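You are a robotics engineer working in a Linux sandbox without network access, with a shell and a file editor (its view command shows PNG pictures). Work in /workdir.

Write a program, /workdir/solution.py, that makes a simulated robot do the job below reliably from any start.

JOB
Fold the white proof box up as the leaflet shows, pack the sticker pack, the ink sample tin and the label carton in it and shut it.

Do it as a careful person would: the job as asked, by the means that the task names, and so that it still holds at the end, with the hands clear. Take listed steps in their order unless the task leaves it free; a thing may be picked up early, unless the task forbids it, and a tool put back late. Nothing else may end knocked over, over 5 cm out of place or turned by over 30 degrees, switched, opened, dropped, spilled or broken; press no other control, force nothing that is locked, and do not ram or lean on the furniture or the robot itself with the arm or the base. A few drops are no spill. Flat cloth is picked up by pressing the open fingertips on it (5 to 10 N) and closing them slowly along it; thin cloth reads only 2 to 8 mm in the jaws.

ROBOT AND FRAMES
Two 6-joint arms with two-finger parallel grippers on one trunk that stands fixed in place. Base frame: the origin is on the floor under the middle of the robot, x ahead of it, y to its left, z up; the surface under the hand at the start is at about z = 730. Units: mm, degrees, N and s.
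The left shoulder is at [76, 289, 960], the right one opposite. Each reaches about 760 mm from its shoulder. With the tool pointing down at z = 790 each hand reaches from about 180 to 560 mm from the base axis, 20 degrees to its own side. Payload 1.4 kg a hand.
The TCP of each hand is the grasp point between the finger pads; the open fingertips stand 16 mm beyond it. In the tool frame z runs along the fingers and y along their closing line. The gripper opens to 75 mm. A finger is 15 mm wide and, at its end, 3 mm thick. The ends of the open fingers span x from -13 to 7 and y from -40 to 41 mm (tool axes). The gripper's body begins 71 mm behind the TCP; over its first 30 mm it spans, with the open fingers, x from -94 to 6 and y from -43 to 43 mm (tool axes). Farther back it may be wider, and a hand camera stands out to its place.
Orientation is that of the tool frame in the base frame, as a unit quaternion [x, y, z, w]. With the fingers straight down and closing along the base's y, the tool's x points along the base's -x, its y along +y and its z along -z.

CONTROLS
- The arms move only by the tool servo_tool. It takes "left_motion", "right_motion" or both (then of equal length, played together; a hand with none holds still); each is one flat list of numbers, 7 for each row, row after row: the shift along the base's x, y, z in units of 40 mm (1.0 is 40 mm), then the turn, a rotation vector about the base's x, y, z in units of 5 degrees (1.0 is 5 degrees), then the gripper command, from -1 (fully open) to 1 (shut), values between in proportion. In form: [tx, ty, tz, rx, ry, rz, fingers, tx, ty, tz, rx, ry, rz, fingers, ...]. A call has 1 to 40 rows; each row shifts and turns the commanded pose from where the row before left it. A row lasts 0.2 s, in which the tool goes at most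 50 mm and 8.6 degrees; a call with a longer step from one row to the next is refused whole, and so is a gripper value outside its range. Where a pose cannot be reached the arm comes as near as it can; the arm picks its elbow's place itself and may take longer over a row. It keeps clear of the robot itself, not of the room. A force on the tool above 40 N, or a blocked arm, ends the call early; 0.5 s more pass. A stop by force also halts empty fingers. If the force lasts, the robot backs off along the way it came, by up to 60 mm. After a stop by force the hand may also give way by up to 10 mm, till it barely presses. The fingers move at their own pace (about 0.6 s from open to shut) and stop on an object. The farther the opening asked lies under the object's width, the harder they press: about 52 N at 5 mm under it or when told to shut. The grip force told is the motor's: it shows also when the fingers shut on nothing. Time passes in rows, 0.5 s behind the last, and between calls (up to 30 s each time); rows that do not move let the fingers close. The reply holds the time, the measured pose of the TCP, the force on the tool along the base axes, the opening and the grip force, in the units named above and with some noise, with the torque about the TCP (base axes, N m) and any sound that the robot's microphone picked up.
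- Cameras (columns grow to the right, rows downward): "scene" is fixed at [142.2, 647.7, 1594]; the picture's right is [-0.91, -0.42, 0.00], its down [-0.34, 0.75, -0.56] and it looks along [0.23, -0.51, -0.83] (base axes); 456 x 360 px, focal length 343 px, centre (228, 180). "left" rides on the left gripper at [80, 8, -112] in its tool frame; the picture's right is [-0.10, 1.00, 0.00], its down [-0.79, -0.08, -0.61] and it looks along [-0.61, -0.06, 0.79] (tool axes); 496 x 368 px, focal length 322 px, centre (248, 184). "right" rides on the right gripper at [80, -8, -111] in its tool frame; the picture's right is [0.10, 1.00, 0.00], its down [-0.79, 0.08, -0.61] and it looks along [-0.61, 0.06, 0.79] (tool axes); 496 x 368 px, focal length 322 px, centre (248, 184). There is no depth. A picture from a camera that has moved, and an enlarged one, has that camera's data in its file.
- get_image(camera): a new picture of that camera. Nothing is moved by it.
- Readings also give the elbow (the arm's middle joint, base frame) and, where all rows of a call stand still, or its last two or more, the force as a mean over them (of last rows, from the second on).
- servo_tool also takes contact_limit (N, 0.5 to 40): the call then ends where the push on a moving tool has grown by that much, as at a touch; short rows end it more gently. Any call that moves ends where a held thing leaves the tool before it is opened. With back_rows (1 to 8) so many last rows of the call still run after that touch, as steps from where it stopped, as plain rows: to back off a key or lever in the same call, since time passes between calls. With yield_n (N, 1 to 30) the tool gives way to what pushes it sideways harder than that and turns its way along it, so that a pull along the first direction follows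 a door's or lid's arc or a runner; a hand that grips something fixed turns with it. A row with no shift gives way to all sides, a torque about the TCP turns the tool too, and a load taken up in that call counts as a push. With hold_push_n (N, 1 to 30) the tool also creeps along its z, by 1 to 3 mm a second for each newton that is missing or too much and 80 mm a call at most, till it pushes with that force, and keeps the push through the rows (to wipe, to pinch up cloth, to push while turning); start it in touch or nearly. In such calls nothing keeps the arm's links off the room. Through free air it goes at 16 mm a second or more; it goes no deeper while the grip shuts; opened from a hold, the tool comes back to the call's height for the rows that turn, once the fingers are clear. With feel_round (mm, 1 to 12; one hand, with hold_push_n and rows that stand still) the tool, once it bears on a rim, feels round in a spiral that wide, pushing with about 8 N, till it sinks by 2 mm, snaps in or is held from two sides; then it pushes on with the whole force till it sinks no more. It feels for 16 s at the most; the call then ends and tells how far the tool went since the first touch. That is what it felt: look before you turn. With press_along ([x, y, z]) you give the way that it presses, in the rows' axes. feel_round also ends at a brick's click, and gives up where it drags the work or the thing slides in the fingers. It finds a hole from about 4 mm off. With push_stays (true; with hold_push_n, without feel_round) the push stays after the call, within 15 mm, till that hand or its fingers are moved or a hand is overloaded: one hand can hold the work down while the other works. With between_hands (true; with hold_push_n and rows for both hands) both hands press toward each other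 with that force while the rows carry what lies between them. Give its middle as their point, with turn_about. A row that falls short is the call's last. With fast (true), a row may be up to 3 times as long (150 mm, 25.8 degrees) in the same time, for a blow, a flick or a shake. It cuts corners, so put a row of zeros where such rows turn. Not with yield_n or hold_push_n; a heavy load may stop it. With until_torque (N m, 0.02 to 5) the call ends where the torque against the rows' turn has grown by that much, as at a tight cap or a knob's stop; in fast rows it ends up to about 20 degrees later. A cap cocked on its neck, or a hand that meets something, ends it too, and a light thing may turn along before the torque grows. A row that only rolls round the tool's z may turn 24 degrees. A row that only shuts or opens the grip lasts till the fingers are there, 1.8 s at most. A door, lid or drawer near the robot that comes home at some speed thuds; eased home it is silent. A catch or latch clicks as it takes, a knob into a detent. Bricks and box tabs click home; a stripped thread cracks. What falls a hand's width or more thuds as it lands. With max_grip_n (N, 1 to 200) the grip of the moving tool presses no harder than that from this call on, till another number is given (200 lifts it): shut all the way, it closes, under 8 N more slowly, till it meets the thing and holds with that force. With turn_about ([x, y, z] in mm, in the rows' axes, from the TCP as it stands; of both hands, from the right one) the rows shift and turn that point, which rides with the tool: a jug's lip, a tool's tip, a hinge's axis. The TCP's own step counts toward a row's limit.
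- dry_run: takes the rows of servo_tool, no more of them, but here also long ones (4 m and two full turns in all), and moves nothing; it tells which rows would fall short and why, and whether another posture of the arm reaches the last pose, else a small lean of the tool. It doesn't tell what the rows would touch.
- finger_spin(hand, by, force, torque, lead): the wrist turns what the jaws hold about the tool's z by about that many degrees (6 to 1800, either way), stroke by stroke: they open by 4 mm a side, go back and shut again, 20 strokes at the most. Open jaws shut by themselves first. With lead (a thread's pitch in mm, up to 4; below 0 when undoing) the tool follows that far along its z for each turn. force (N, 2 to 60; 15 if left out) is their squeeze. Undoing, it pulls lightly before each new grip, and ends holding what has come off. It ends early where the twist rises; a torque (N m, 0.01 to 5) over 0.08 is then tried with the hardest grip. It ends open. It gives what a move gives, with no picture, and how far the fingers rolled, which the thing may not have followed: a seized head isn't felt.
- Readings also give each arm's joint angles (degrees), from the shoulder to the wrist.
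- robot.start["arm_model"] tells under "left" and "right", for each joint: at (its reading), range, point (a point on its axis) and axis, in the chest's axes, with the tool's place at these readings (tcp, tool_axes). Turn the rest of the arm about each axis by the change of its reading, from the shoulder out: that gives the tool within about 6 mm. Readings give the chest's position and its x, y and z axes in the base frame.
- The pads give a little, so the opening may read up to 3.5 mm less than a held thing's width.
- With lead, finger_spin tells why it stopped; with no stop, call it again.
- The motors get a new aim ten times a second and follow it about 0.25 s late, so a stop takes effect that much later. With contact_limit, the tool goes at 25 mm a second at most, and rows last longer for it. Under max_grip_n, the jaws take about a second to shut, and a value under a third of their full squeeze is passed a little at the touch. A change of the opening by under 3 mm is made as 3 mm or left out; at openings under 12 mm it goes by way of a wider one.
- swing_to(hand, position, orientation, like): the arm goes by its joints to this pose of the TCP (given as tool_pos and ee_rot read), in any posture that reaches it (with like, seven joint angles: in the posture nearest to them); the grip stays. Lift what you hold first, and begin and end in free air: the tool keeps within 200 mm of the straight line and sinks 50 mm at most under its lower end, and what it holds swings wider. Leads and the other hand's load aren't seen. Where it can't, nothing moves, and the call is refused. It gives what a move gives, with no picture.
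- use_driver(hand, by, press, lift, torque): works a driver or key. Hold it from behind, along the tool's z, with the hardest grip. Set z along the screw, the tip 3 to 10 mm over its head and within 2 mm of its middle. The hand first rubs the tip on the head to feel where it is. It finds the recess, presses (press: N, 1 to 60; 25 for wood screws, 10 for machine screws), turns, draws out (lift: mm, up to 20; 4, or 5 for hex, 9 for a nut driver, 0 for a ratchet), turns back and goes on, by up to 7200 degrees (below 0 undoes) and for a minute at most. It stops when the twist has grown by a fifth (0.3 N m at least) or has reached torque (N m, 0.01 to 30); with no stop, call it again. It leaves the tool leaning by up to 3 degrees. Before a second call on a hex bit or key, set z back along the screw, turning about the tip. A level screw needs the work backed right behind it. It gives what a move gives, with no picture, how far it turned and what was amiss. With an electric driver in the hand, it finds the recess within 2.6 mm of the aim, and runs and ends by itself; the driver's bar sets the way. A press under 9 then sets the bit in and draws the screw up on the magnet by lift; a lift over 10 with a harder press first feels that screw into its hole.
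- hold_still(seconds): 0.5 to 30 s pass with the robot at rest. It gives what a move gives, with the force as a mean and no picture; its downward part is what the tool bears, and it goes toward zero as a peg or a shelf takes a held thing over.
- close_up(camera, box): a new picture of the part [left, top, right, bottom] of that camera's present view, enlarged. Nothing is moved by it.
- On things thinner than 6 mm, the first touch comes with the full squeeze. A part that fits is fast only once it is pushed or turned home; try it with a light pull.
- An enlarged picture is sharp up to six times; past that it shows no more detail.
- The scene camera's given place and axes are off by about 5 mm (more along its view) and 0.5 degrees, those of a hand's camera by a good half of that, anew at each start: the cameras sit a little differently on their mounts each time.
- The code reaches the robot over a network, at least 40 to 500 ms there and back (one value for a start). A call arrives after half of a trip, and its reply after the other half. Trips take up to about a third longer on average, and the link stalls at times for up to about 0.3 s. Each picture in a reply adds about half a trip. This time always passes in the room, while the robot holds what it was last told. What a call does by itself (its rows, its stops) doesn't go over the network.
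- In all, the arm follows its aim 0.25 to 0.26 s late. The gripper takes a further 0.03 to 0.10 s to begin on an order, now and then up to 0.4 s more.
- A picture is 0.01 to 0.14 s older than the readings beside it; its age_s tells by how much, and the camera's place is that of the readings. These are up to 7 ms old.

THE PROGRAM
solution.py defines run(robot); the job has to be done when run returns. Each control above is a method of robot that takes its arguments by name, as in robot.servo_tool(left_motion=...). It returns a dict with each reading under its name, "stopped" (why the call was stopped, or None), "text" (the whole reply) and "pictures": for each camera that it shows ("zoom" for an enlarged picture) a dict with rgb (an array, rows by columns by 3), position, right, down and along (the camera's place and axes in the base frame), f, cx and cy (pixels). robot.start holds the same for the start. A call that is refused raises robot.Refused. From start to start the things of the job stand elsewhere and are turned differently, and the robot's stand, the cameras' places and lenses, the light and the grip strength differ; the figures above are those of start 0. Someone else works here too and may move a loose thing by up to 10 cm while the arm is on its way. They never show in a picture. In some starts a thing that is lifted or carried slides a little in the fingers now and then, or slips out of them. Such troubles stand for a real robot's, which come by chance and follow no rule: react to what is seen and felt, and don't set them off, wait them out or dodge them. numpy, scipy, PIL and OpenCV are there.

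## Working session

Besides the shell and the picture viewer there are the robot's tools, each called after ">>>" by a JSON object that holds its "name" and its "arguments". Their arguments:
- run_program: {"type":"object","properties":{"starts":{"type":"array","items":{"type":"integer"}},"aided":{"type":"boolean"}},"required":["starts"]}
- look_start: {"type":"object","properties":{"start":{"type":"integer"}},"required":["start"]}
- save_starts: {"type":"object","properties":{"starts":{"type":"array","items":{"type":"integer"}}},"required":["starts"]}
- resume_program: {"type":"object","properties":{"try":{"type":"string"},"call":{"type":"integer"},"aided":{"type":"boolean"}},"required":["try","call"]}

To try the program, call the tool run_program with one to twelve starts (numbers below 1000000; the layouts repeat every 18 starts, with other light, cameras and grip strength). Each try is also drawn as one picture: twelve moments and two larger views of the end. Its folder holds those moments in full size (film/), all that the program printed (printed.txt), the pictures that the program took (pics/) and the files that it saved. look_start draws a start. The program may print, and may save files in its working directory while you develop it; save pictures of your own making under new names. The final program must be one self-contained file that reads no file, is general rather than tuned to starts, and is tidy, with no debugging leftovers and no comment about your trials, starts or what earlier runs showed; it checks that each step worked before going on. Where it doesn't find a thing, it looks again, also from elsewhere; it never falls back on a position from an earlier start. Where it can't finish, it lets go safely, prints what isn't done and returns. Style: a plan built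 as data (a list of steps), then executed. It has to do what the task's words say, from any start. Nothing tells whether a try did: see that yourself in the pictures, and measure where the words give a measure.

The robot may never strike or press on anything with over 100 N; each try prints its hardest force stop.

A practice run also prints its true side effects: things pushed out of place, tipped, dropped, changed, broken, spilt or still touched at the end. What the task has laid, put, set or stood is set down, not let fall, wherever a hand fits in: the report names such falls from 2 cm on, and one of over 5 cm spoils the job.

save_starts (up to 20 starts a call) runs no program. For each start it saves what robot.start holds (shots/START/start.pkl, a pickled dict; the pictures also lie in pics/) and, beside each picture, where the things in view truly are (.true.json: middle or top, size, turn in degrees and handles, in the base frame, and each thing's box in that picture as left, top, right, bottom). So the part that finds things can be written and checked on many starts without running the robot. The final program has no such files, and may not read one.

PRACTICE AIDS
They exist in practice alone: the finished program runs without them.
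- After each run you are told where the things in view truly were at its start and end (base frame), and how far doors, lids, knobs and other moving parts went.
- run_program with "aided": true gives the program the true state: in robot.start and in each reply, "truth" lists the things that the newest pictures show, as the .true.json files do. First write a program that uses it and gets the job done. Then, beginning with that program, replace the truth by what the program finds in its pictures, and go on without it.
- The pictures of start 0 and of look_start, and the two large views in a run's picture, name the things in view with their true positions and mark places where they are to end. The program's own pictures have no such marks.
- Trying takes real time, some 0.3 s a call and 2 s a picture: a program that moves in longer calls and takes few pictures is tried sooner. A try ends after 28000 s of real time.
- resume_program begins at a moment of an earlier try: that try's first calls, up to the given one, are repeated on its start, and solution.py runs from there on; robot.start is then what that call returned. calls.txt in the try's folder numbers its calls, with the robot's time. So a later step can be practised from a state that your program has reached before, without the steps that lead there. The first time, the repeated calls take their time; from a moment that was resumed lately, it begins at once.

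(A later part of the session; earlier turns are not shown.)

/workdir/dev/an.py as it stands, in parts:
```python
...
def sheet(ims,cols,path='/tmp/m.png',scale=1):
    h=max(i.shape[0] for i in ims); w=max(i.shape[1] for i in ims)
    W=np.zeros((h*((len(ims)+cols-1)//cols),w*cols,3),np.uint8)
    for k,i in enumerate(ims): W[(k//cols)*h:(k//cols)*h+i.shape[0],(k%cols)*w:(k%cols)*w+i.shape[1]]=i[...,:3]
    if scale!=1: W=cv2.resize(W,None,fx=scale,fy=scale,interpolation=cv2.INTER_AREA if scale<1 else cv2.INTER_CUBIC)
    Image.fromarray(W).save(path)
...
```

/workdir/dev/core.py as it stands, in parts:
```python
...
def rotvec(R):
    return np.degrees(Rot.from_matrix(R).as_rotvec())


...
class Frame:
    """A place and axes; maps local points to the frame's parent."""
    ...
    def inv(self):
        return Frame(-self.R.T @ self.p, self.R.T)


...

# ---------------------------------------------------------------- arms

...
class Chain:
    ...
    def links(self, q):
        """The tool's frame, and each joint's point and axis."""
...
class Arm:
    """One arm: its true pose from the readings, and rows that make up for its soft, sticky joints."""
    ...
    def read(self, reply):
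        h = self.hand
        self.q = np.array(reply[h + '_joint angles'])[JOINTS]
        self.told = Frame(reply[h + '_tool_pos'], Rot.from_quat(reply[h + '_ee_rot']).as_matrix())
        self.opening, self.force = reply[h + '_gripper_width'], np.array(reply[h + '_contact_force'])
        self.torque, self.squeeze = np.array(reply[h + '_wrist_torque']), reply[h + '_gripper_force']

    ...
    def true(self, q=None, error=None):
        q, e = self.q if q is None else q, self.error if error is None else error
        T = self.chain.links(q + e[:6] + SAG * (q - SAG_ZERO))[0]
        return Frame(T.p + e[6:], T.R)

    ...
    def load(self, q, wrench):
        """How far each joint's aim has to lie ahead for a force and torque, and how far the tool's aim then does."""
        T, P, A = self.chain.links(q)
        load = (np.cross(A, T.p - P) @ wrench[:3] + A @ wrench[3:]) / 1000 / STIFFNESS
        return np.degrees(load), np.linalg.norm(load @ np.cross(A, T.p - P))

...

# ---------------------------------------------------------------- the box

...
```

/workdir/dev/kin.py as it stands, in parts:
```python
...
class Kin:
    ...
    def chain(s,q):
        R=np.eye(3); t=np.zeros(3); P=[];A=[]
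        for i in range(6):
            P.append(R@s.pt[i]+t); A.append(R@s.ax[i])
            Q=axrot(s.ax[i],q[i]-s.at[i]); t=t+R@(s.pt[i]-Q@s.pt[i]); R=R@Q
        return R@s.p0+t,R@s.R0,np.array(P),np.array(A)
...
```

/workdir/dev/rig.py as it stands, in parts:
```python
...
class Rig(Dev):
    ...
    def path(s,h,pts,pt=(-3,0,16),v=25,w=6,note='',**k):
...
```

```bash
cd /workdir; for f in dev/devjob.py dev/mock.py dev/t.sh dev/tail.sh dev/show.py dev/an.py dev/vis.py dev/calrun.py dev/calfit.py; do echo "#### $f"; cat $f; done
```

```text
#### dev/devjob.py
"""development scaffolding: logging, truth, checkpoints"""
import os,pickle,traceback,copy
from core import *
from an import boxpose
np.set_printoptions(precision=1,suppress=True,linewidth=200)
LOG=open('log.txt','w')
def log(*a): print(*a,file=LOG,flush=True)
SHORT={'left side':'LS','right side':'RS','front wall':'FW','wall top':'WT','inner wall':'IW','back wall':'BW','lid':'LID','lid flap':'FL','left lid wing':'LW','right lid wing':'RW','left front ear':'LFE','right front ear':'RFE','left back ear':'LBE','right back ear':'RBE'}
CAL={k:np.array(v[:9]) for k,v in pickle.load(open('/workdir/dev/cal2.pkl','rb')).items()}
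class Counted:
    def __init__(s,r): s.r=r; s.n=0; s.start=r.start; s.Refused=getattr(r,'Refused',Exception)
    def __getattr__(s,k):
        f=getattr(s.r,k)
        def g(**a): s.n+=1; return f(**a)
        return g
class Aided:
    def setup(s,robot,start,resume=None):
        s.robot=Counted(robot); s.rec=[]; s.truth={}
        if resume:
            d=pickle.load(open(f'/workdir/runs/{resume[0]}/state_{resume[1]}.pkl','rb')); s.__dict__.update(d); s.robot.n=resume[1]
            for a in s.arms.values(): a.__dict__.setdefault('extra',np.zeros(6))
            return
        st=robot.start
        s.arms={h:Arm(st,h) for h in('left','right')}
        for h,a in s.arms.items(): a.error=CAL[start,h].copy()
        s.box=Box(); s.scene={k:np.array(v) for k,v in st['pictures']['scene'].items()}; s.take(st['truth'])
    def take(s,truth):
        th={t['name']:t for t in truth}; s.truth.update(th)
        if 'white proof box' in th:
            o,yaw=boxpose(truth); s.box.pose=vec(o[0],o[1],yaw); s.z=th['white proof box']['centre'][2]
        for k in HINGES:
            if 'white proof box '+k in th: s.box.angle[k]=th['white proof box '+k]['now']
        return th
    def look(s,c='scene',at=(0,0,20),size=380,note=''):
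        if c=='scene':
            from an import proj
            p=s.scene; P=s.box.frame()(at); q=proj(p,P); k=size/2*p['f']/np.linalg.norm(P-p['position'])
            r=s.robot.close_up(camera='scene',box=[int(max(0,q[0]-k*1.27)),int(max(0,q[1]-k)),int(min(456,q[0]+k*1.27)),int(min(360,q[1]+k))])
        else: r=s.robot.get_image(camera=c)
        old=dict(s.box.angle); th=s.take(r['truth'])
        s.rec.append(dict(cam=c,pic=list(r['pictures'].values())[0],q={h:a.q.copy() for h,a in s.arms.items()},w={h:a.opening for h,a in s.arms.items()},truth=r['truth'],box=copy.deepcopy(s.box)))
        b=th.get('white proof box',{})
        log(f'  pic{len(s.rec)-1} {note}',s.box.pose,'z',getattr(s,'z',0),'tilt',b.get('tilt'),' '.join(f"{v}={s.box.angle[k]:.0f}" for k,v in SHORT.items() if abs(s.box.angle[k]-old[k])>.7))
    def mark(s,note=''):
        pickle.dump({k:v for k,v in s.__dict__.items() if k not in('robot','rec','look')},open(f'state_{s.robot.n}.pkl','wb')); log('== call',s.robot.n,note)
    def st(s,arm,F,note='',pt=None):
        T=F.inv()*arm.true()
        log('   ',note,T(tip() if pt is None else pt),'w',arm.opening,'sq',arm.squeeze,'F',F.R.T@arm.force,'lead %.0f'%np.linalg.norm(arm.command.p-arm.told.p))
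    def heard(s,reply):
        ex=[l[:160] for l in reply['text'].split('\n') if l and not l.startswith(('time','left_','right_','chest','left joints allow','right joints allow','stops so'))]
        if ex or reply['stopped']: log('  !!',s.robot.n,*ex)
def drive(cls,robot,start,fn,resume=None):
    j=cls(); j.setup(robot,start,resume)
    try: fn(j)
    except Exception: log(traceback.format_exc()[-700:])
    finally: pickle.dump(j.rec,open('rec.pkl','wb'))
from ops import *
import ops
class J(Aided,Job):
    def note(s,*a): log('  ',*a)
    def things(s):
        out=[np.zeros((0,3))]
        for k,(a,b,h) in {'sticker pack':(40,25,759),'ink sample tin':(22,22,767),'label carton':(38,23,765),'proofs board':(70,140,745)}.items():
            t=s.truth.get(k)
            if t: out.append(planar(*t['centre'][:2],t['yaw'],h)(np.insert(along_edges(np.array([(a,b),(-a,b),(-a,-b),(a,-b)],float),15),2,0,axis=1)))
        return np.concatenate(out)
def tips(j,arm,note=''):
    r=j.robot.close_up(camera=arm.hand,box=[130,90,370,230]); j.take(r['truth']); j.rec.append(dict(cam='zoom',pic=list(r['pictures'].values())[0])); log('  zoom',len(j.rec)-1,note)
J.tips=tips
def why(j,options,poses,but=(),top=6):
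    points=np.r_[j.box.raised(but),j.things()]; out=[]
    for o in options:
        arm=o[0]; beside=spheres(j.other(arm),j.other(arm).q); M=[]
        for T in poses(*o):
            q,m=arm.solve(T); S=spheres(arm,q); M.append([m,room(T,points)-3,trunk_gap(S)/2,gap(S,beside)/2])
        M=np.array(M); out.append((M.min(),o[1:],M.min(0),M.argmin(0)))
    for r in sorted(out,key=lambda r:-r[0])[:top]: log('why',r[1],'ik,room,trunk,other',r[2],r[3])
_choose=Job.choose
def choose(j,options,poses,cost,but=()):
    options=list(options)
    try: return _choose(j,options,poses,cost,but)
    except Trouble:
        why(j,options,poses,but); raise
J.choose=choose

def sync(j,arm):
    T=arm.told
    r=j.robot.swing_to(hand=arm.hand,position=list(map(float,T.p)),orientation=list(map(float,Rot.from_matrix(T.R).as_quat())))
    j.read(r); arm.resync(); arm.command=T
def off(arm,note): log(note,'aim-q',arm.chain.solve(arm.command)[0]-arm.q)
#### dev/mock.py
import sys,os,pickle,json,runpy; sys.path.insert(0,'/workdir/dev')
from core import *
s=int(sys.argv[1]); st=pickle.load(open(f'/workdir/shots/{s}/start.pkl','rb'))
th={}
for c in ['scene','left','right']:
    for t in json.load(open(f'/workdir/shots/{s}/pics/000_{c}.true.json'))['things']: th[t['name']]=t
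st['truth']=list(th.values())
os.chdir('/tmp')
import devjob
JOB=[]
_s=devjob.Aided.setup
def setup(j,*a):
    _s(j,*a); r=j.robot.r; r.c={h:x.command for h,x in j.arms.items()}; r.w={h:x.opening for h,x in j.arms.items()}; r.arms=j.arms; r.j=j
devjob.Aided.setup=setup
class M:
    start=st
    def __init__(s): s.K={h:Chain(st,h) for h in('left','right')}
    def servo_tool(s,**k):
        out=dict(stopped=None,text='',time=0)
        for h in s.K:
            for r in np.reshape(k.get(h+'_motion',[]),(-1,7)):
                assert np.linalg.norm(r[:3])*40<=50 and np.linalg.norm(r[3:6])*5<=8.6,r
                T=s.c[h]; s.c[h]=Frame(T.p+r[:3]*40,from_rotvec(r[3:6]*5)@T.R); s.w[h]=37.5*(1-r[6])
            q=s.arms[h].goal; T=s.K[h].links(q)[0]
            out.update({h+'_tool_pos':T.p,h+'_ee_rot':Rot.from_matrix(T.R).as_quat(),h+'_joint angles':np.insert(q,2,0),h+'_contact_force':[0,0,0],h+'_gripper_width':max(s.w[h],60 if 'max_grip_n' in k and k['max_grip_n']<25 else s.w[h]),h+'_wrist_torque':[0,0,0],h+'_gripper_force':0})
        return out
    def get_image(s,camera):
        if hasattr(s,"j") and s.j.box.pose[1]<100: s.j.box.pose=vec(385,220,-5)
        if hasattr(s,"j") and s.j.robot.n>25: s.j.box.angle.update({"left side":80,"right side":80})
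        return dict(pictures={camera:st['pictures'][camera]},truth=[])
    def swing_to(s,**k): return s.servo_tool()
    def dry_run(s,**k): return dict(text='',stopped=None)
    def hold_still(s,seconds): return s.servo_tool()
    def close_up(s,camera,box): return s.get_image(camera)
runpy.run_path('/workdir/solution.py')['run'](M()); print(''.join(l for l in open('/tmp/log.txt') if not l.startswith(('    ','  pic')) or 'File' in l)[-2500:])
#### dev/t.sh
W=${W:-150} sh /workdir/dev/tail.sh $1 | grep -v -e "  zoom" -e "dry every" | sed -E 's/ z 73[12].0 tilt 0//; s/ +/ /g; s/\[ /[/g'
#### dev/tail.sh
cd /workdir; R=$(ls -dt runs/* | head -1); echo $R; cut -c1-${W:-200} $R/log.txt | tail -n ${N:-200}; tail -n 5 $R/printed.txt | cut -c1-300; python3 dev/show.py $R $1
#### dev/show.py
import sys; sys.path.insert(0,'/workdir/dev')
from an import *
import os
run=sorted(glob.glob('/workdir/runs/*'),key=os.path.getmtime)[-1] if len(sys.argv)<2 or sys.argv[1]=='-' else sys.argv[1]
rec=pickle.load(open(run+'/rec.pkl','rb'))
idx=eval(sys.argv[2]) if len(sys.argv)>2 else range(len(rec))
ims=[]
for i in idx:
    im=rec[i]['pic']['rgb'].copy(); cv2.putText(im,str(i),(4,24),0,.9,(255,255,0),2); ims.append(im)
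n=len(ims); cols=3 if n<=6 else 4 if n<=16 else 5
sheet(ims,cols,scale=min(1,(1300 if n>6 else 1490)/(496*cols)))
#### dev/an.py
import numpy as np, cv2, pickle, json, glob
from scipy.spatial.transform import Rotation as Rot
from PIL import Image
np.set_printoptions(precision=1,suppress=True,linewidth=200)
def rz(a): a=np.radians(a); return np.array([[np.cos(a),-np.sin(a),0],[np.sin(a),np.cos(a),0],[0,0,1]])
def proj(p,X):
    d=np.asarray(X,float)-p['position']; z=d@p['along']
    return np.stack([p['cx']+p['f']*(d@p['right'])/z,p['cy']+p['f']*(d@p['down'])/z],-1)
def rect(p,o,yaw,ur,vr,s,z=733):
    u=np.arange(ur[0],ur[1],1/s); v=np.arange(vr[0],vr[1],1/s)
    U,V=np.meshgrid(u,v,indexing='ij')
    X=np.stack([U,V,0*U],-1)@rz(yaw).T+[o[0],o[1],z]
    q=proj(p,X).astype(np.float32)-0.5
    return cv2.remap(p['rgb'],q[...,0],q[...,1],cv2.INTER_CUBIC)
def sheet(ims,cols,path='/tmp/m.png',scale=1):
    h=max(i.shape[0] for i in ims); w=max(i.shape[1] for i in ims)
    W=np.zeros((h*((len(ims)+cols-1)//cols),w*cols,3),np.uint8)
    for k,i in enumerate(ims): W[(k//cols)*h:(k//cols)*h+i.shape[0],(k%cols)*w:(k%cols)*w+i.shape[1]]=i[...,:3]
    if scale!=1: W=cv2.resize(W,None,fx=scale,fy=scale,interpolation=cv2.INTER_AREA if scale<1 else cv2.INTER_CUBIC)
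    Image.fromarray(W).save(path)
def boxpose(truth):
    th={t['name']:t for t in truth}; b=th['white proof box']
    loc={'left side':(-116.6,0),'right side':(116.6,0),'front wall':(0,-112),'back wall':(0,111.8),'inner wall':(0,-168.2),'wall top':(0,-140.2),'left front ear':(-116.5,-112.6),'right front ear':(116.5,-112.6),'left back ear':(-116.5,111.1),'right back ear':(116.5,111.1),'lid':(0,218)}
    A=[(0,0)];B=[b['centre'][:2]]
    for k,v in loc.items():
        t=th.get('white proof box '+k)
        if t and abs(t['centre'][2]-731)<1.5: A.append(v);B.append(t['centre'][:2])
    if len(A)<3: return np.r_[b['centre'][:2],730],b['yaw']
    A=np.array(A)@[1,1j];B=np.array(B)@[1,1j]; a=np.angle(((B-B.mean())*np.conj(A-A.mean())).sum()); o=B.mean()-A.mean()*np.exp(1j*a)
    return np.array([o.real,o.imag,730]),np.degrees(a)
#### dev/vis.py
import numpy as np, cv2
from scipy.spatial.transform import Rotation as Rot
HALF=[(0,-189.4),(32.3,-189.4),(34,-192.6),(65,-192.6),(66.7,-189.4),(85,-189.4),(88,-136.5),(91.4,-136.5),(91.4,-84),(93.4,-84),(93.4,-141.7),(127.8,-141.7),(138.6,-121),(138.6,-83.3),(140.1,-83.3),(140.1,83.3),(138.6,83.3),(138.6,120),(128.3,140),(93.4,140),(93.4,84),(91,84),(91,136.6),(87,136.6),(87,142),(95,144.7),(103,150.4),(113,162),(121,173.5),(128,188),(128,275.7),(87.5,291.3),(87,298.6),(82,299),(69.3,340.2),(0,340.2)]
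SLOT=[(31.5,-81.3),(31.5,-76.7),(68,-76.7),(68,-81.3),(31.5,-81.3)]
def flat_edges(step=5):
    P=[];N=[]
    for poly in (HALF,SLOT):
        poly=np.array(poly,float)
        for a,b in zip(poly[:-1],poly[1:]):
            L=np.linalg.norm(b-a)
            if L<7: continue
            n=max(1,int(L/step)); t=(b-a)/L
            for k in range(n):
                x=a+(b-a)*(k+.5)/n
                for m in (1,-1):
                    P.append([m*x[0],x[1],3]); N.append([m*t[1],-t[0],0])
    return np.array(P),np.array(N)
def camR(p):
    return Rot.from_matrix(np.array([p['right'],p['down'],p['along']]).T).as_matrix()
def pix(p,C,R,X):
    d=(X-C)@R
    return np.stack([p['cx']-.5+p['f']*d[...,0]/d[...,2],p['cy']-.5+p['f']*d[...,1]/d[...,2]],-1),d[...,2]
def samp(im,q):
    return cv2.remap(im,q[...,0].astype(np.float32),q[...,1].astype(np.float32),cv2.INTER_LINEAR,borderMode=cv2.BORDER_CONSTANT,borderValue=0)
def prep(p,hand=True):
    g=p['rgb'].astype(np.float32).min(2)
    hi=np.percentile(g,90)
    dark=(cv2.GaussianBlur(g,(0,0),1.5)<0.42*hi).astype(np.uint8)
    dark=cv2.dilate(cv2.morphologyEx(dark,cv2.MORPH_OPEN,np.ones((9,9),np.uint8)),np.ones((13,13),np.uint8))
    L=np.log(cv2.GaussianBlur(g,(0,0),.8)+10)
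    gx=cv2.Sobel(L,cv2.CV_32F,1,0)/8; gy=cv2.Sobel(L,cv2.CV_32F,0,1)/8
    ok=(1-dark).astype(np.float32); ok[:2]=0; ok[-2:]=0; ok[:,:2]=0; ok[:,-2:]=0
    return gx*ok,gy*ok,ok
def fit_cam(p,X,N,coarse=50,sig=(15,4),C=None,R=None):
    """camera pose from known edges"""
    gx,gy,ok=prep(p); C0=np.array(p['position'],float) if C is None else C; R0=camR(p) if R is None else R
    T=np.cross([0,0,1],N)
    def model(th):
        C=C0+th[:3]; R=R0@Rot.from_rotvec(np.radians(th[3:])).as_matrix()
        q,z=pix(p,C,R,X); q2,_=pix(p,C,R,X+T); t=q2-q; n=np.stack([-t[:,1],t[:,0]],1); n/=np.linalg.norm(n,axis=1)[:,None]
        q3,_=pix(p,C,R,X+N); n*=np.sign(((q3-q)*n).sum(1))[:,None]
        q[z<20]=-1000
        return q,n,C,R
    def run(th,rngs):
        for rng in rngs:
            q,n,_,_=model(th); s=np.arange(-rng,rng+.1,.5)
            Q=q[:,None]+n[:,None]*s[None,:,None]
            a,b=samp(gx,Q),samp(gy,Q); g=-(a*n[:,:1]+b*n[:,1:]); g=g-np.abs(a*n[:,1:]-b*n[:,:1])
            k=np.argmax(np.minimum(g,.05+.2*g)*(1-.3*(s/rng)**2),1); k=np.clip(k,1,len(s)-2); i=np.arange(len(k))
            gm=g[i,k]; den=2*gm-g[i,k-1]-g[i,k+1]
            off=s[k]+.25*np.clip((g[i,k+1]-g[i,k-1])/np.maximum(den,1e-6),-1,1)
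            w0=np.clip((gm-.01)/.03,0,1); tgt=q+n*off[:,None]
            for it in range(3):
                q,_,_,_=model(th); r=((tgt-q)*n).sum(1)
                Jm=np.stack([((model(th+.01*e)[0]-q)*n).sum(1)/.01 for e in np.eye(6)],1)
                w=w0/(1+(r/max(.5,rng/4))**2)**2/1.0
                Pm=np.diag([sig[0]**-2.]*3+[sig[1]**-2.]*3)
                H=Jm.T@(Jm*w[:,None])+Pm
                th=th+np.linalg.solve(H,Jm.T@(w*r)-Pm@th)
        return th,(w0*(np.abs(r)<1)).sum(),H,r,w0
    cands=[]
    if coarse:
        m=np.hypot(gx,gy)+1e-6; k=np.minimum(m,.04)/m
        bx,by=cv2.GaussianBlur(gx*k,(0,0),2.5),cv2.GaussianBlur(gy*k,(0,0),2.5)
        g=np.arange(-7,7.1,.7)
        for rz in np.arange(-6,6.1,2):
          for dz in (-10,0,10):
            for rx in g:
                th=np.array([[0,0,dz,rx,ry,rz] for ry in g])
                q0,n,_,_=model(th[len(g)//2])
                Rs=R0@Rot.from_rotvec(np.radians(th[:,3:])).as_matrix()
                d=np.einsum('nj,kji->kni',X[::2]-C0-[0,0,dz],Rs); Q=np.stack([p['cx']+p['f']*d[...,0]/d[...,2],p['cy']+p['f']*d[...,1]/d[...,2]],-1); Q[d[...,2]<20]=-100
                sc=-(samp(bx,Q)*n[::2,0]+samp(by,Q)*n[::2,1]).sum(1)
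                j=sc.argmax(); cands.append((sc[j],th[j]))
        cands.sort(key=lambda c:-c[0]); cands=[c[1] for c in cands[:4]]
    else: cands=[np.zeros(6)]
    best=max((run(th,(10,8,6,4,3,2,2)) for th in cands),key=lambda o:o[1])
    th,cnt,H,r,w0=best
    q,n,C,R=model(th); vis=samp(ok,q[:,None])[:,0]>.5
    return dict(C=C,R=R,cnt=cnt,vis=vis.sum(),H=H,q=q,r=r,w=w0,th=th)
#### dev/calrun.py
from base import *
from kin import *
def run(robot):
    d=Dev(robot); rng=np.random.default_rng(2)
    b=[t for t in robot.start['truth'] if t['name']=='white proof box'][0]; c=np.array(b['centre'])
    for h,m in (('left',1),('right',-1)):
        K=Kin(robot.start,h); n=0; q=K.at
        if h=='left': d.go('right',[250,-450,1000],rv(0,0,-20)@DOWN)
        while n<14:
            R=rv(0,0,-m*30+rng.uniform(-85,85))@rv(rng.uniform(-35,35),rng.uniform(-30,35),0)@DOWN
            al=R@[-.61,0,.79]
            if al[2]>-.55: continue
            tgt=c+[rng.uniform(-40,40),rng.uniform(-90,90),0]
            C=tgt-(al+.2*R@[.79,0,.61])*rng.uniform(220,400); p=C-R@[80,0,-112]
            if p[2]<800 or p[0]<260 or p[0]>520 or C[0]<200: continue
            p0,R0=d.cmd[h]; okk=True; qq=q
            for f in np.linspace(0,1,8)[1:]:
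                qq,e=K.ik(p0+f*(p-p0),rv(*(f*rvec(R@R0.T)))@R0,qq)
                if e>.5: okk=False;break
            if not okk: continue
            q=qq; n+=1
            r=d.go(h,p,R)
            if 'out of reach' in r['text']: d.cmd[h]=d.pose(h)
            d.go(h,n=1); d.pic(h)
        if h=='left':
            d.go('left',[300,300,950],DOWN); d.go('left',[250,550,1000],rv(0,0,40)@DOWN); d.go('right',[330,-200,950],DOWN)
    pickle.dump({k:v for k,v in robot.start.items()},open('start.pkl','wb'))
    d.save()
#### dev/calfit.py
import sys; sys.path.insert(0,'/workdir/dev')
from an import *; from vis import *; from kin import *
from scipy.optimize import least_squares
SL=np.array([-.15,-.27,-.89,-1.1,.14,0])/50; Q0=np.array([40,20,95,55,90,0])
try: cal=pickle.load(open('/workdir/dev/cal2.pkl','rb'))
except: cal={}
for run in sys.argv[1:]:
  st=pickle.load(open(run+'/start.pkl','rb')); fits=pickle.load(open(run+'/fits.pkl','rb'))
  for h in ('left','right'):
    K=Kin(st,h); F=[f for f in fits if f['h']==h]
    Q=np.array([np.array(f['state'][h+'_joint angles'])[J] for f in F])
    def res(x):
        out=[]
        for f,q in zip(F,Q):
            a,B=K.fk(q); a2,B2=K.fk(q+x[:6]+SL*(q-Q0)); D=B2@B.T
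            p=f['pic']; C=a2+x[6:9]+D@(p['position']-a)+B2@x[9:12]; R=D@camR(p)@Rot.from_rotvec(np.radians(x[12:])).as_matrix()
            r=np.r_[C-f['C'],np.degrees(Rot.from_matrix(f['R'].T@R).as_rotvec())]
            H=np.linalg.inv(np.linalg.inv(f['H'])*1+np.diag([.3**2]*3+[.08**2]*3))
            out.append(np.linalg.cholesky(H).T@r)
        return np.r_[np.concatenate(out),x/np.r_[.5,.7,.7,4,4,4,20,20,10,2,2,1.5,.3,.3,.3]]
    s=least_squares(res,np.zeros(15),loss='soft_l1'); print(run,h,s.x,s.cost)
    cal[int(run.split('start')[1]),h]=s.x
pickle.dump(cal,open('/workdir/dev/cal2.pkl','wb'))
```

```bash
cd /workdir; cat runs/051_start13/solution.py; echo ------; cat runs/073_start13/solution.py; echo -----; cat runs/044_start13/solution.py; echo ----; cat runs/049_start13/solution.py; echo ----; cat runs/057_start13/solution.py; nproc; free -g; ls runs | wc -l; du -sh runs
```

```text
import sys
sys.path.insert(0,'/workdir/dev')
from devjob import *
def run(robot): drive(J,robot,13,go,('049_start13',206))
def go(j):
    L,R=j.arms['left'],j.arms['right']
    R.extra*=0
    T=R.true(); j.move(R,Way(T,0,rows=2),max_grip_n=17); j.look('right')
    C=j.box.crease('front wall')
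    T=C*placed(fingers(0,20,-1),vec(-3.4,-35,12))
    j.move(R,Way(T,0,push=[(tip(),-5*Z)],speed=6)); j.st(R,C,'down'); j.look('right')
    C=j.box.crease('front wall')
    def pose(arm, yaw, lean, tilt, z):
        return C * placed(turn(Y, -tilt) @ turn(X, lean) @ turn(Z, yaw) @ fingers(), vec(-4, 72, z))
    o = j.choose(product([L], (60, 90, 120, 240, 270, 300), (-20, -10), (10, 20)), lambda *o: [pose(*o, 70), pose(*o, 52)], lambda a, y, l, t: -.2 * (abs(l) + t))
    j.travel(L, pose(*o, 66), 0)
    j.move(L, Way(pose(*o, 55), speed=8)); j.mark()
    for force in (12, 24, 30, 35):
        j.move(L, Way(pose(*o, 53), push=[(tip(), -force * Z)]))
        j.wait(3); j.st(L, C, f'press {force}'); j.st(R,C,'R'); j.look('right')
    for w in (12,0,14,0,18,0):
        j.move(R,Way(T,w,push=[(tip(),-5*Z)],rows=5),max_grip_n=30); j.st(R,C,f'w {w}'); j.look('right')
    j.mark()
------
import sys
sys.path.insert(0,'/workdir/dev')
from devjob import *
def run(robot): drive(J,robot,13,go,('071_start13',506))
def go(j):
    L,R=j.arms['left'],j.arms['right']; M='M' in type(j.robot.r).__name__
    self=j; B=j.box.frame(); V=B.R[:,1]
    def hand(v,z,lean): return B*placed(turn(X, -lean) @ turn(Z, 90) @ fingers(), vec(0, v, z))
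    def pose(lid): return hand(*self.on_lid(90, lid, 22), 50 - .3 * (20 + lid))
    def front(v,z): return hand(v,z,-55)
    def on_flap(lid, flap, off=0):
        spot = complex(*self.on_lid(90, lid, 163.1, -MID)) + (30 - (off-2) * 1j) * cis(90 + lid + flap)
        return front(spot.real, spot.imag)
    S=dict(fore=0)
    def both(lid,down,T,note=''):
        for k in range(4):
            j.play((L,[Way(pose(lid),push=[(tip(), -down*Z-S['fore']*V)],speed=8)]),(R,[Way(T,speed=8)]))
            e=(L.true()(tip())-pose(lid)(tip()))@V
            if abs(e)<2 and np.linalg.norm(R.true()(tip())-T(tip()))<2: break
            S['fore']=np.clip(S['fore']+.3*e,-2,10); R.insist()
        j.st(L,B,f'{note} fore {S["fore"]:.1f}'); j.st(R,B,f'  right {B.inv()(T(tip()))}'); j.look()
    j.move(R,Way(front(-80,55),rows=3),Way(front(-80,60)))
    for v,z in ((-70,64),(-58,68),(-46,72)): both(66,9,front(v,z),'ramp')
    j.wait(10)
    for v,z in ((-62,68),(-80,64)): both(64,5,front(v,z),'ramp')
    R.extra[:]=0; S['fore']=1
    both(64,3,front(-118,66),'free')
    j.mark()
    lid,flap=j.box.angle['lid'],j.box.angle['lid flap']
    j.move(R,Way(on_flap(lid,flap,22))); both(64,3,on_flap(lid,flap,6),'before')
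    top=min(lid+3,70)
    for a,f,down in ((top,flap+10,3),(top,95,5),(top+2,108,8),(75,106,10),(79,102,12)): both(a,down,on_flap(a,f),f'{a:.0f} {f:.0f}')
    R.extra[:]=0; S['fore']=3
    both(80,14,front(-105,70),'off'); j.mark()
    if j.box.angle['lid flap']>80 or M:
        j.press_lid(R); j.mark(); j.wait(10); j.let_go(L); j.look(); j.let_go(R); j.look(); j.park(R); j.park(L); j.look(); j.wait(30); j.look()
-----
import sys
sys.path.insert(0,'/workdir/dev')
from devjob import *
def run(robot): drive(J,robot,13,go,('042_start13',11))
def go(j):
    L,R=j.arms['left'],j.arms['right']
    j.fold([L],'left side',(-40,-20,0,20,40)); j.mark()
    j.fold([L],'right side',(-40,-20,0,20,40)); j.mark()
    j.fold([L],'inner wall',(-15,0,15),strokes=1); j.mark()
    j.park(L)
    j.hold(R,(0,-110),(0,-20))
    j.roll_ear(L,'left back ear'); j.roll_ear(L,'right back ear'); j.let_go(R); j.mark()
    j.hold(R,(50,-128),(10,-20)); j.roll_ear(L,'left front ear'); j.let_go(R); j.park(L)
    j.hold(R,(-50,-128),(-10,-20)); j.roll_ear(L,'right front ear'); j.let_go(R); j.look(note='scene'); j.mark()
----
import sys
sys.path.insert(0,'/workdir/dev')
from devjob import *
def run(robot): drive(J,robot,13,go,('046_start13',140))
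def go(j):
    L,R=j.arms['left'],j.arms['right']
    j.roll_front(R,L); j.press_top(L)
----
import sys
sys.path.insert(0,'/workdir/dev')
from devjob import *
def run(robot): drive(J,robot,13,go,('052_start13',248))
def go(j):
    L,R=j.arms['left'],j.arms['right']
    sync(j,L); sync(j,R)
    T=R.true()
    for d in ((45,0,0),(-45,0,0)):
        j.read(j.robot.servo_tool(right_motion=[*map(float,np.array(d)/40),0,0,0,-1]*12))
    off(R,'after out of reach'); sync(j,R)
    j.mark()
    j.fold(L,'right lid wing',(-20,0,20)); j.mark()
    j.fold(L,'left lid wing',(-20,0,20)); j.mark()
2
               total        used        free      shared  buff/cache   available
Mem:               3           0           3           0           0           3
Swap:              0           0           0
73
1.2G	runs
```

View /workdir/start0/pics/000_scene.png

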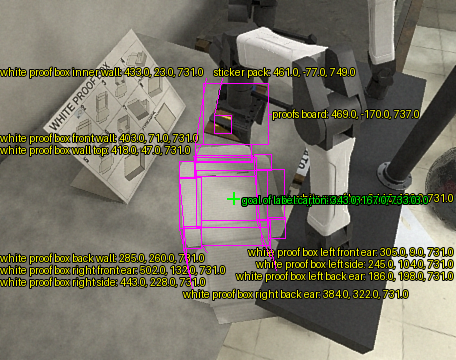

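```bash
cd /workdir; ls runs | tr '\n' ' '; ls runs/001*/ runs/001*/pics pics | head -40; python3 - <<'E'
import pickle,glob
for r in sorted(glob.glob('runs/*/rec.pkl')):
    try: rec=pickle.load(open(r,'rb'))
    except Exception as e: print(r,'err'); continue
    from collections import Counter
    print(r.split('/')[1][:3],dict(Counter(x.get('cam') for x in rec if isinstance(x,dict))),end='; ')
E
```

```text
002_start10 003_start9 004_start4 005_start10 006_start11 006_start13 007_start13 008_start13 009_start13 010_start13 011_start13 012_start13 013_start9 014_start9 015_start9 016_start13 017_start13 018_start9 019_start9 020_start9 021_start13 022_start13 023_start13 024_start13 025_start9 026_start13 027_start13 028_start13 029_start13 030_start13 031_start13 032_start13 033_start13 034_start13 035_start13 036_start13 037_start13 038_start13 039_start13 040_start13 041_start13 042_start13 043_start13 044_start13 045_start13 046_start13 047_start13 048_start13 049_start13 050_start13 051_start13 052_start13 053_start13 054_start13 055_start13 056_start13 057_start13 058_start13 059_start13 060_start13 061_start13 062_start13 063_start13 064_start13 065_start13 066_start13 067_start13 068_start13 069_start13 070_start13 071_start13 072_start13 073_start13 pics:
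005 {'left': 9, 'scene': 6}; 006 {'left': 26, 'right': 26}; 006 {'left': 26, 'right': 26}; 007 {'left': 12}; 008 {'left': 12}; 009 {'right': 1, 'left': 22}; 010 {'right': 1, 'left': 10}; 011 {'right': 1, 'left': 4}; 012 {'right': 1, 'left': 10}; 013 {'left': 14, 'right': 14}; 014 {}; 015 {}; 016 {'left': 7}; 017 {'left': 10}; 018 {'left': 3}; 019 {'left': 12}; 020 {'left': 12}; 021 {'left': 8}; 022 {'left': 12}; 023 {'left': 10}; 024 {'left': 12}; 025 {'left': 14}; 026 {'left': 8}; 027 {'left': 18}; runs/028_start13/rec.pkl err
runs/029_start13/rec.pkl err
runs/030_start13/rec.pkl err
runs/031_start13/rec.pkl err
runs/032_start13/rec.pkl err
runs/033_start13/rec.pkl err
runs/034_start13/rec.pkl err
runs/035_start13/rec.pkl err
runs/036_start13/rec.pkl err
runs/037_start13/rec.pkl err
runs/038_start13/rec.pkl err
runs/039_start13/rec.pkl err
runs/040_start13/rec.pkl err
runs/041_start13/rec.pkl err
runs/042_start13/rec.pkl err
runs/043_start13/rec.pkl err
runs/044_start13/rec.pkl err
runs/045_start13/rec.pkl err
runs/046_start13/rec.pkl err
runs/047_start13/rec.pkl err
runs/048_start13/rec.pkl err
runs/049_start13/rec.pkl err
runs/050_start13/rec.pkl err
runs/051_start13/rec.pkl err
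runs/052_start13/rec.pkl err
runs/053_start13/rec.pkl err
runs/054_start13/rec.pkl err
055 {'zoom': 11}; 056 {}; runs/057_start13/rec.pkl err
runs/058_start13/rec.pkl err
runs/059_start13/rec.pkl err
060 {'zoom': 16}; runs/061_start13/rec.pkl err
062 {'zoom': 16}; runs/063_start13/rec.pkl err
runs/064_start13/rec.pkl err
runs/065_start13/rec.pkl err
runs/066_start13/rec.pkl err
runs/067_start13/rec.pkl err
runs/068_start13/rec.pkl err
runs/069_start13/rec.pkl err
runs/070_start13/rec.pkl err
runs/071_start13/rec.pkl err
runs/072_start13/rec.pkl err
runs/073_start13/rec.pkl errls: cannot access 'runs/001*/': No such file or directory
ls: cannot access 'runs/001*/pics': No such file or directory
```

```bash
cd /workdir; ls runs/002_start10 runs/002_start10/pics | head -30; ls pics | head; python3 - <<'E'
import sys; sys.path.insert(0,'dev')
import pickle,glob,core
from collections import Counter
for r in sorted(glob.glob('runs/*/rec.pkl'))[24:]:
    rec=pickle.load(open(r,'rb'))
    print(r.split('/')[1][:3],dict(Counter(x.get('cam') for x in rec if isinstance(x,dict))),end='; ')
E
```

```text
runs/002_start10:
calls.txt
film
film.png
pics
printed.txt
solution.py

runs/002_start10/pics:
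000_left.json
000_left.png
000_right.json
000_right.png
000_scene.json
000_scene.png
001_zoom.json
001_zoom.png
002_zoom.json
002_zoom.png
003_zoom.json
003_zoom.png
004_zoom.json
004_zoom.png
005_zoom.json
005_zoom.png
006_zoom.json
006_zoom.png
028 {'scene': 2, 'left': 13}; 029 {'scene': 2, 'left': 10, 'right': 2}; 030 {'left': 14}; 031 {'left': 26}; 032 {'left': 12}; 033 {'zoom': 4, 'left': 2}; 034 {'left': 22}; 035 {'zoom': 13, 'left': 2}; 036 {'zoom': 3, 'left': 3}; 037 {'zoom': 12, 'left': 3}; 038 {'zoom': 15, 'left': 3}; 039 {'left': 9}; 040 {'left': 15, 'scene': 1, 'right': 2}; 041 {'left': 19, 'scene': 2}; 042 {'left': 5, 'scene': 1}; 043 {'left': 10}; 044 {'left': 19, 'scene': 1}; 045 {'scene': 2, 'right': 16}; 046 {'scene': 1, 'right': 8}; 047 {'right': 12, 'scene': 1}; 048 {'right': 12, 'scene': 1}; 049 {'right': 12, 'left': 2}; 050 {'left': 4}; 051 {'right': 12}; 052 {'right': 1, 'scene': 2, 'left': 10}; 053 {'left': 1}; 054 {'left': 12, 'scene': 1}; 055 {'zoom': 11}; 056 {}; 057 {'left': 9}; 058 {'left': 28}; 059 {'left': 28}; 060 {'zoom': 16}; 061 {'left': 36}; 062 {'zoom': 16}; 063 {'left': 35}; 064 {'left': 8, 'scene': 2}; 065 {'scene': 3}; 066 {'scene': 27}; 067 {'left': 2, 'scene': 12}; 068 {'scene': 21}; 069 {'left': 14, 'right': 1, 'scene': 12}; 070 {'scene': 32}; 071 {'scene': 22}; 072 {'scene': 17, 'right': 1}; 073 {'scene': 22}; 
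```

```bash
cd /workdir; python3 - <<'E'
import sys; sys.path.insert(0,'dev')
from an import *
ims=[np.array(Image.open(f))[...,:3] for f in sorted(glob.glob('runs/002_start10/pics/*zoom.png'))]
print([i.shape for i in ims])
sheet(ims[:6],3,scale=.9)
E
```

```text
[(360, 456, 3), (360, 456, 3), (360, 456, 3), (360, 456, 3), (360, 456, 3), (360, 456, 3)]
```

View /tmp/m.png

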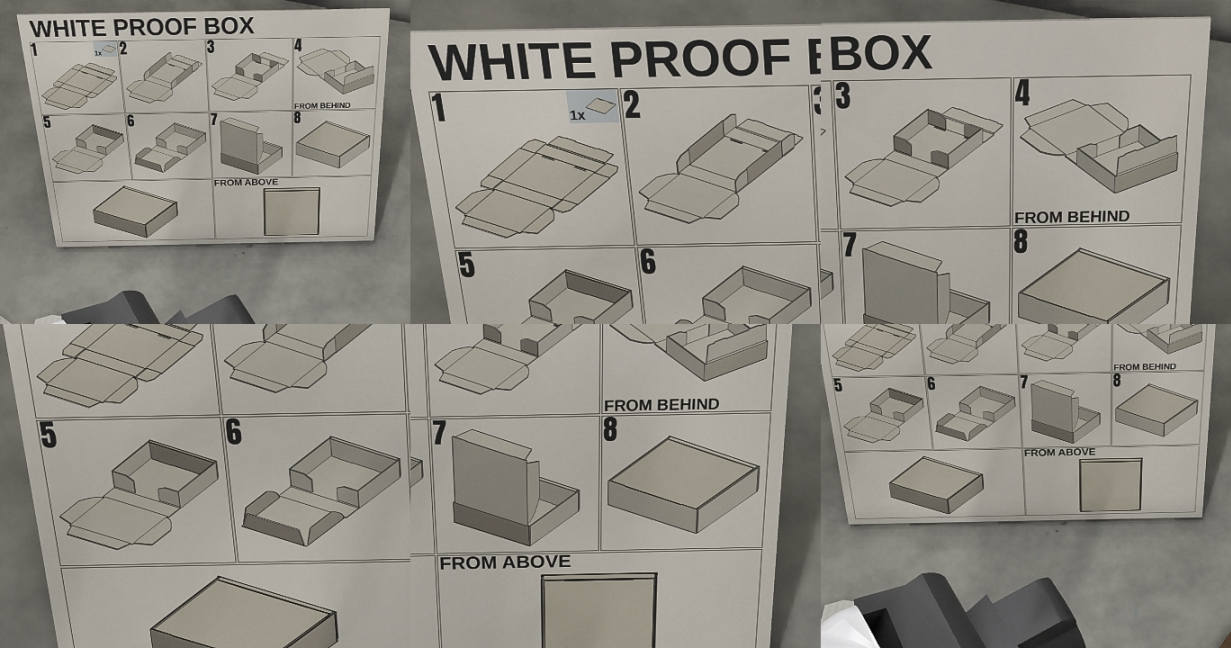

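```bash
cd /workdir; python3 - <<'E'
import sys; sys.path.insert(0,'dev')
from an import *
import core
def L(r): return pickle.load(open(glob.glob(f'runs/{r:03d}*/rec.pkl')[0],'rb'))
ims=[]
for r,i in ((44,1),(44,3),(44,7),(44,12),(44,17),(49,0),(52,3),(57,2),(58,5),(69,3),(69,13),(25,5)):
    x=L(r)[i]; im=x['pic']['rgb'].copy(); cv2.putText(im,f'{r}/{i} {x["cam"]}',(4,24),0,.7,(255,255,0),2); ims.append(im)
sheet(ims,3,scale=1)
E
```

```text
(no output)
```

View /tmp/m.png

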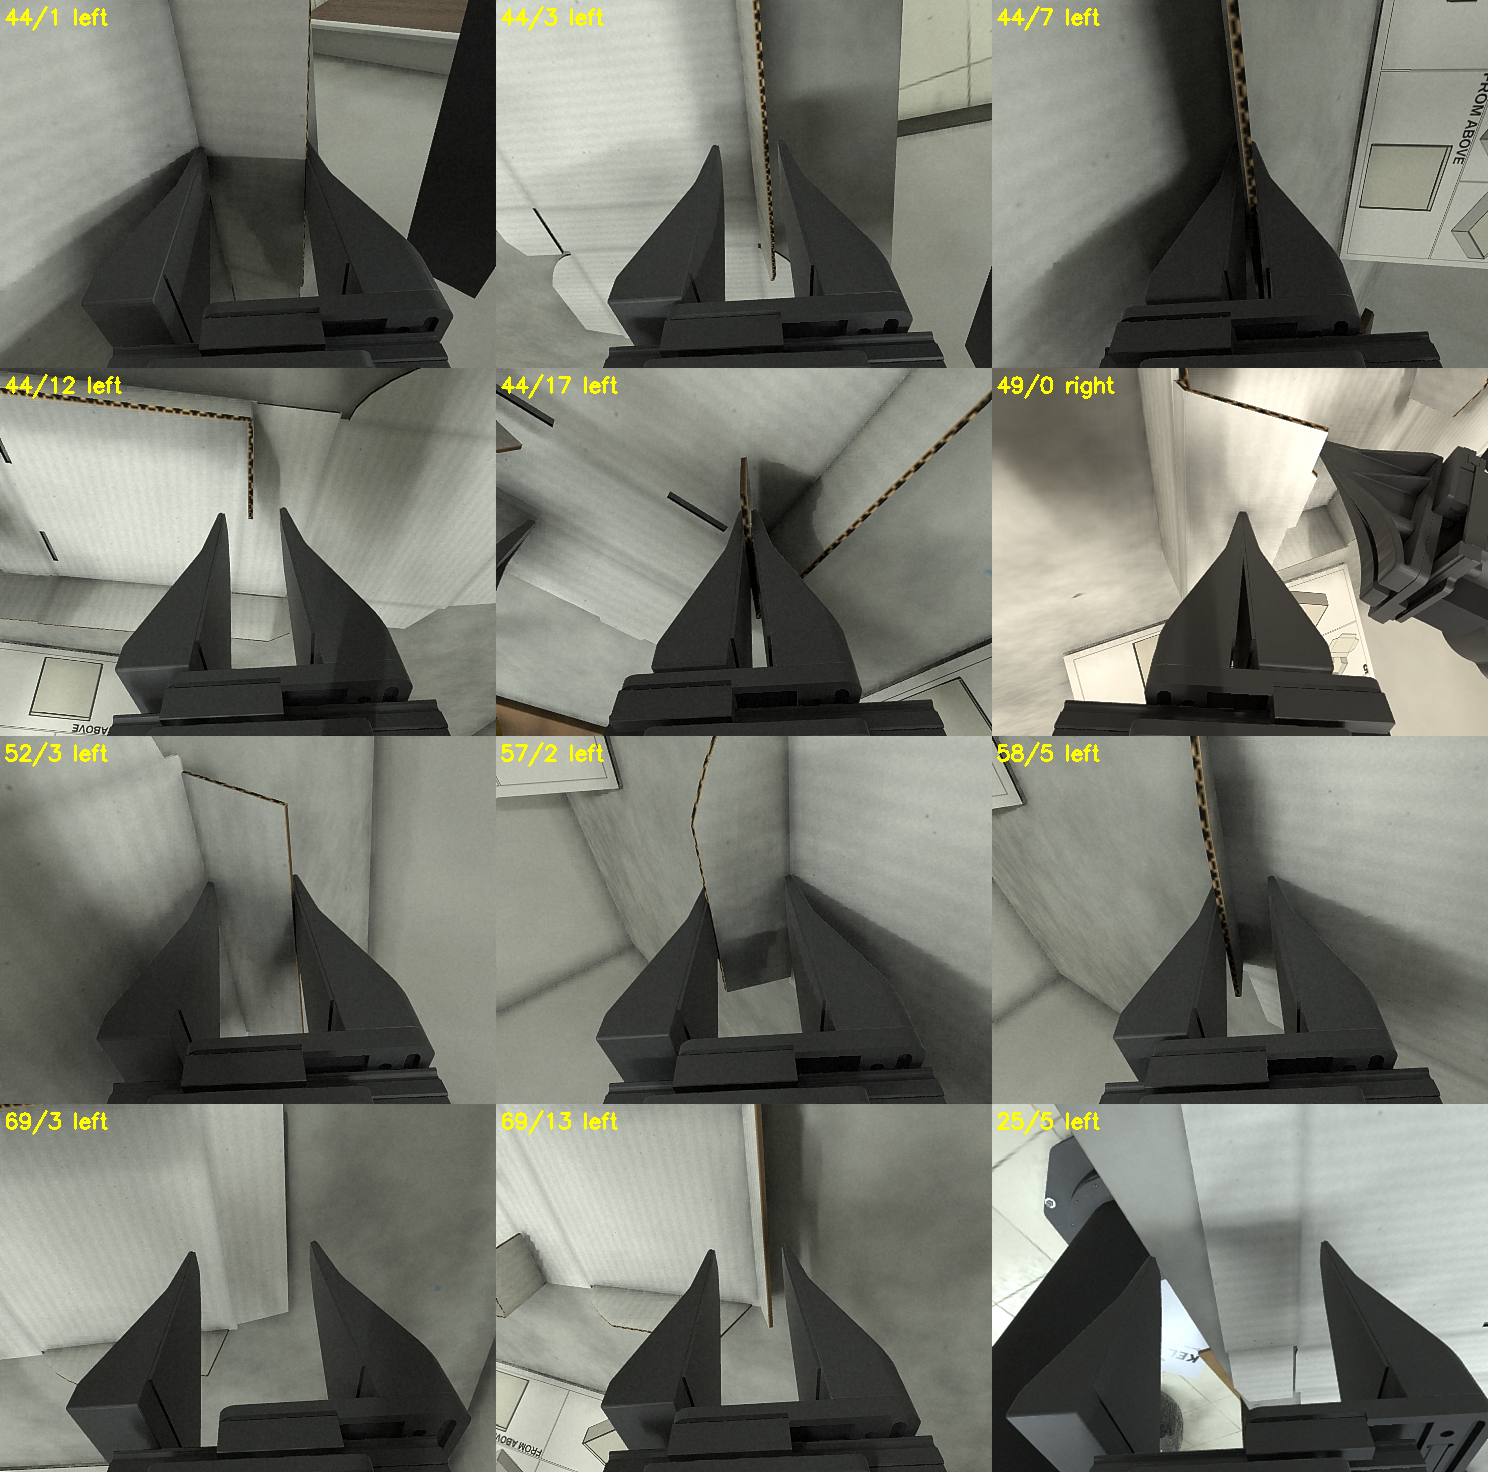

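```bash
cd /workdir; python3 - <<'E'
import sys; sys.path.insert(0,'dev')
from an import *
from core import *
np.set_printoptions(precision=2)
for k,v in pickle.load(open('dev/cal2.pkl','rb')).items(): print(k,v)
for s in (0,3,13):
    st=pickle.load(open(f'shots/{s}/start.pkl','rb'))
    for h in('left','right'):
        a=Arm(st,h); T=a.chain.links(a.q)[0]; p=st['pictures'][h]
        C=Frame(p['position'],np.array([p['right'],p['down'],p['along']]).T); M=a.told.inv()*C
        print(s,h,T.p-a.told.p,rotvec(T.R@a.told.R.T),M.p,rotvec(M.R),p['f'],p['cx'],p['cy'],p['rgb'].shape)
print(st.keys()); print(st['pictures']['left'].keys())
for t in json.load(open('shots/13/pics/000_scene.true.json'))['things']:
    if 'box ' not in t['name']: print(t)
E
```

```text
(9, 'left') [ -0.54  -0.74   0.65  -4.26  -1.21  -0.   -15.47   0.29  -1.52  -0.34  -0.26   2.06  -0.15   0.3    0.2 ]
(9, 'right') [-0.73 -0.48 -0.51  2.82 -1.65 -4.18  7.81  3.03 -9.55 -6.07  0.53  3.18 -0.05 -0.27 -0.27]
(11, 'left') [ -0.03  -1.07   1.01   4.96   0.05  -1.41  21.97  -2.94 -10.17  -2.5   -1.54  -0.7   -0.1    0.11   0.18]
(11, 'right') [ 0.07 -0.64  1.12  0.36  1.75 -1.88  4.54  6.36 -5.46 -3.96  1.2  -0.39  0.34 -0.01 -0.07]
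(13, 'left') [-0.32 -0.46  0.99  0.82  1.05 -0.73  5.13 -4.89 -3.9  -1.8  -2.8   0.55 -0.02  0.1   0.21]
(13, 'right') [-0.24 -0.88  1.07  3.21  0.63 -4.37 15.19  7.4  -8.11 -1.75  0.48  0.79  0.02 -0.22 -0.25]
0 left [-0.43 -0.04 -0.42] [-0.08 -0.03  0.05] [  80.17    7.87 -111.17] [-28.47 -31.54  91.69] 321.9 248.0 184.0 (368, 496, 3)
0 right [ 0.06 -0.03 -0.14] [ 0.02 -0.08 -0.01] [  80.76   -8.07 -111.63] [-30.64 -27.83  81.06] 321.9 248.0 184.0 (368, 496, 3)
3 left [ 0.05  0.34 -0.18] [0.05 0.08 0.1 ] [  79.65    7.67 -111.58] [-28.33 -31.32  91.71] 321.9 248.0 184.0 (368, 496, 3)
3 right [ 0.31  0.12 -0.01] [ 0.03 -0.07  0.1 ] [  80.25   -8.53 -111.63] [-30.56 -27.72  81.04] 321.9 248.0 184.0 (368, 496, 3)
13 left [ 0.29  0.13 -0.06] [ 0.03 -0.04  0.03] [  79.74    7.56 -111.56] [-28.53 -31.42  91.78] 321.9 248.0 184.0 (368, 496, 3)
13 right [-0.04  0.35  0.26] [ 0.05 -0.07  0.12] [  80.82   -8.07 -111.35] [-30.64 -27.79  81.11] 321.9 248.0 184.0 (368, 496, 3)
dict_keys(['stopped', 'text', 'time', 'left_tool_pos', 'left_ee_rot', 'left_contact_force', 'left_wrist_torque', 'left_gripper_width', 'left_gripper_force', 'left_joint angles', 'left_elbow', 'right_tool_pos', 'right_ee_rot', 'right_contact_force', 'right_wrist_torque', 'right_gripper_width', 'right_gripper_force', 'right_joint angles', 'right_elbow', 'chest position', 'chest axes', 'pictures', 'arm_model'])
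dict_keys(['position', 'right', 'down', 'along', 'f', 'cx', 'cy', 'age_s', 'rgb'])
{'name': 'white proof box', 'centre': [362.0, 59.0, 731.0], 'size': [183.0, 173.0, 3.0], 'yaw': -11.0, 'tilt': 0, 'foot_top_z': [730.0, 733.0], 'box': [162, 169, 245, 237]}
{'name': 'sticker pack', 'centre': [306.0, -268.0, 749.0], 'size': [80.0, 50.0, 20.0], 'yaw': -82.0, 'tilt': 0, 'foot_top_z': [739.0, 759.0], 'box': [316, 208, 353, 232]}
{'name': 'ink sample tin', 'centre': [394.0, -265.0, 753.0], 'size': [52.0, 52.0, 28.0], 'yaw': -85.0, 'tilt': 0, 'foot_top_z': [739.0, 767.0], 'box': [323, 174, 344, 196]}
{'name': 'label carton', 'centre': [483.0, -249.0, 752.0], 'size': [75.0, 45.0, 26.0], 'yaw': -89.0, 'tilt': 0, 'foot_top_z': [739.0, 765.0], 'box': [309, 143, 330, 163]}
{'name': 'proofs board', 'centre': [398.0, -260.0, 737.0], 'size': [140.0, 280.0, 15.0], 'yaw': -85.0, 'tilt': 0, 'foot_top_z': [730.0, 745.0], 'box': [296, 136, 364, 241]}
```

```bash
cd /workdir; tail -n 3 runs/073_start13/calls.txt | cut -c1-200; ls -la --time-style=full-iso runs/044_start13 | head -12; python3 - <<'E'
import sys; sys.path.insert(0,'dev')
import pickle
r=pickle.load(open('runs/013_start9/rec.pkl','rb')); print(r[0].keys(), r[0]['state'].keys() if 'state' in r[0] else '')
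E
mkdir -p src; python3 - <<'E'
s=open('/workdir/dev/core.py').read()
a=s.index('# ---------------------------------------------------------------- arms'); b=s.index('# ---------------------------------------------------------------- the box')
open('/workdir/src/1_geometry.py','w').write('# ---------------------------------------------------------------- geometry\n\n'+s[s.index('X, Y, Z'):a].rstrip()+'\n')
open('/workdir/src/2_arms.py','w').write(s[a:b].rstrip()+'\n')
open('/workdir/src/3_box.py','w').write(s[b:].rstrip()+'\n')
E
```

```text
577 1055.1 s close_up
578 1085.7 s hold_still
579 1085.8 s close_up
total 14460
drwxr-xr-x  4 agent agent     4096 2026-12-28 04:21:05.142646303 +0000 .
drwxr-xr-x 75 agent agent     4096 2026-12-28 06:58:46.579045371 +0000 ..
-rw-r--r--  1 agent agent     2831 1970-01-01 00:00:00.000000000 +0000 calls.txt
drwxr-xr-x  2 agent agent     4096 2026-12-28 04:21:05.130646303 +0000 film
-rw-r--r--  1 agent agent  1276668 1970-01-01 00:00:00.000000000 +0000 film.png
-rw-r--r--  1 agent agent     4613 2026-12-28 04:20:58.104034189 +0000 log.txt
drwxr-xr-x  2 agent agent     4096 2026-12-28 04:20:58.095428403 +0000 pics
-rw-r--r--  1 agent agent        0 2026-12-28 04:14:48.509261134 +0000 printed.txt
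-rw-r--r--  1 agent agent 10975497 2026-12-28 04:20:58.106646007 +0000 rec.pkl
-rw-r--r--  1 agent agent      681 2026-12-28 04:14:48.247350977 +0000 solution.py
-rw-r--r--  1 agent agent   502016 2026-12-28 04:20:58.104034189 +0000 state_132.pkl
dict_keys(['cam', 'box', 'pic', 'state']) dict_keys(['stopped', 'text', 'time', 'left_tool_pos', 'left_ee_rot', 'left_contact_force', 'left_wrist_torque', 'left_gripper_width', 'left_gripper_force', 'left_joint angles', 'left_elbow', 'right_tool_pos', 'right_ee_rot', 'right_contact_force', 'right_wrist_torque', 'right_gripper_width', 'right_gripper_force', 'right_joint angles', 'right_elbow', 'chest position', 'chest axes', 'truth', 'arm_model', "right joints allow a turn about the tool's z of", "left joints allow a turn about the tool's z of", 'left_mean force', 'right_mean force'])
```

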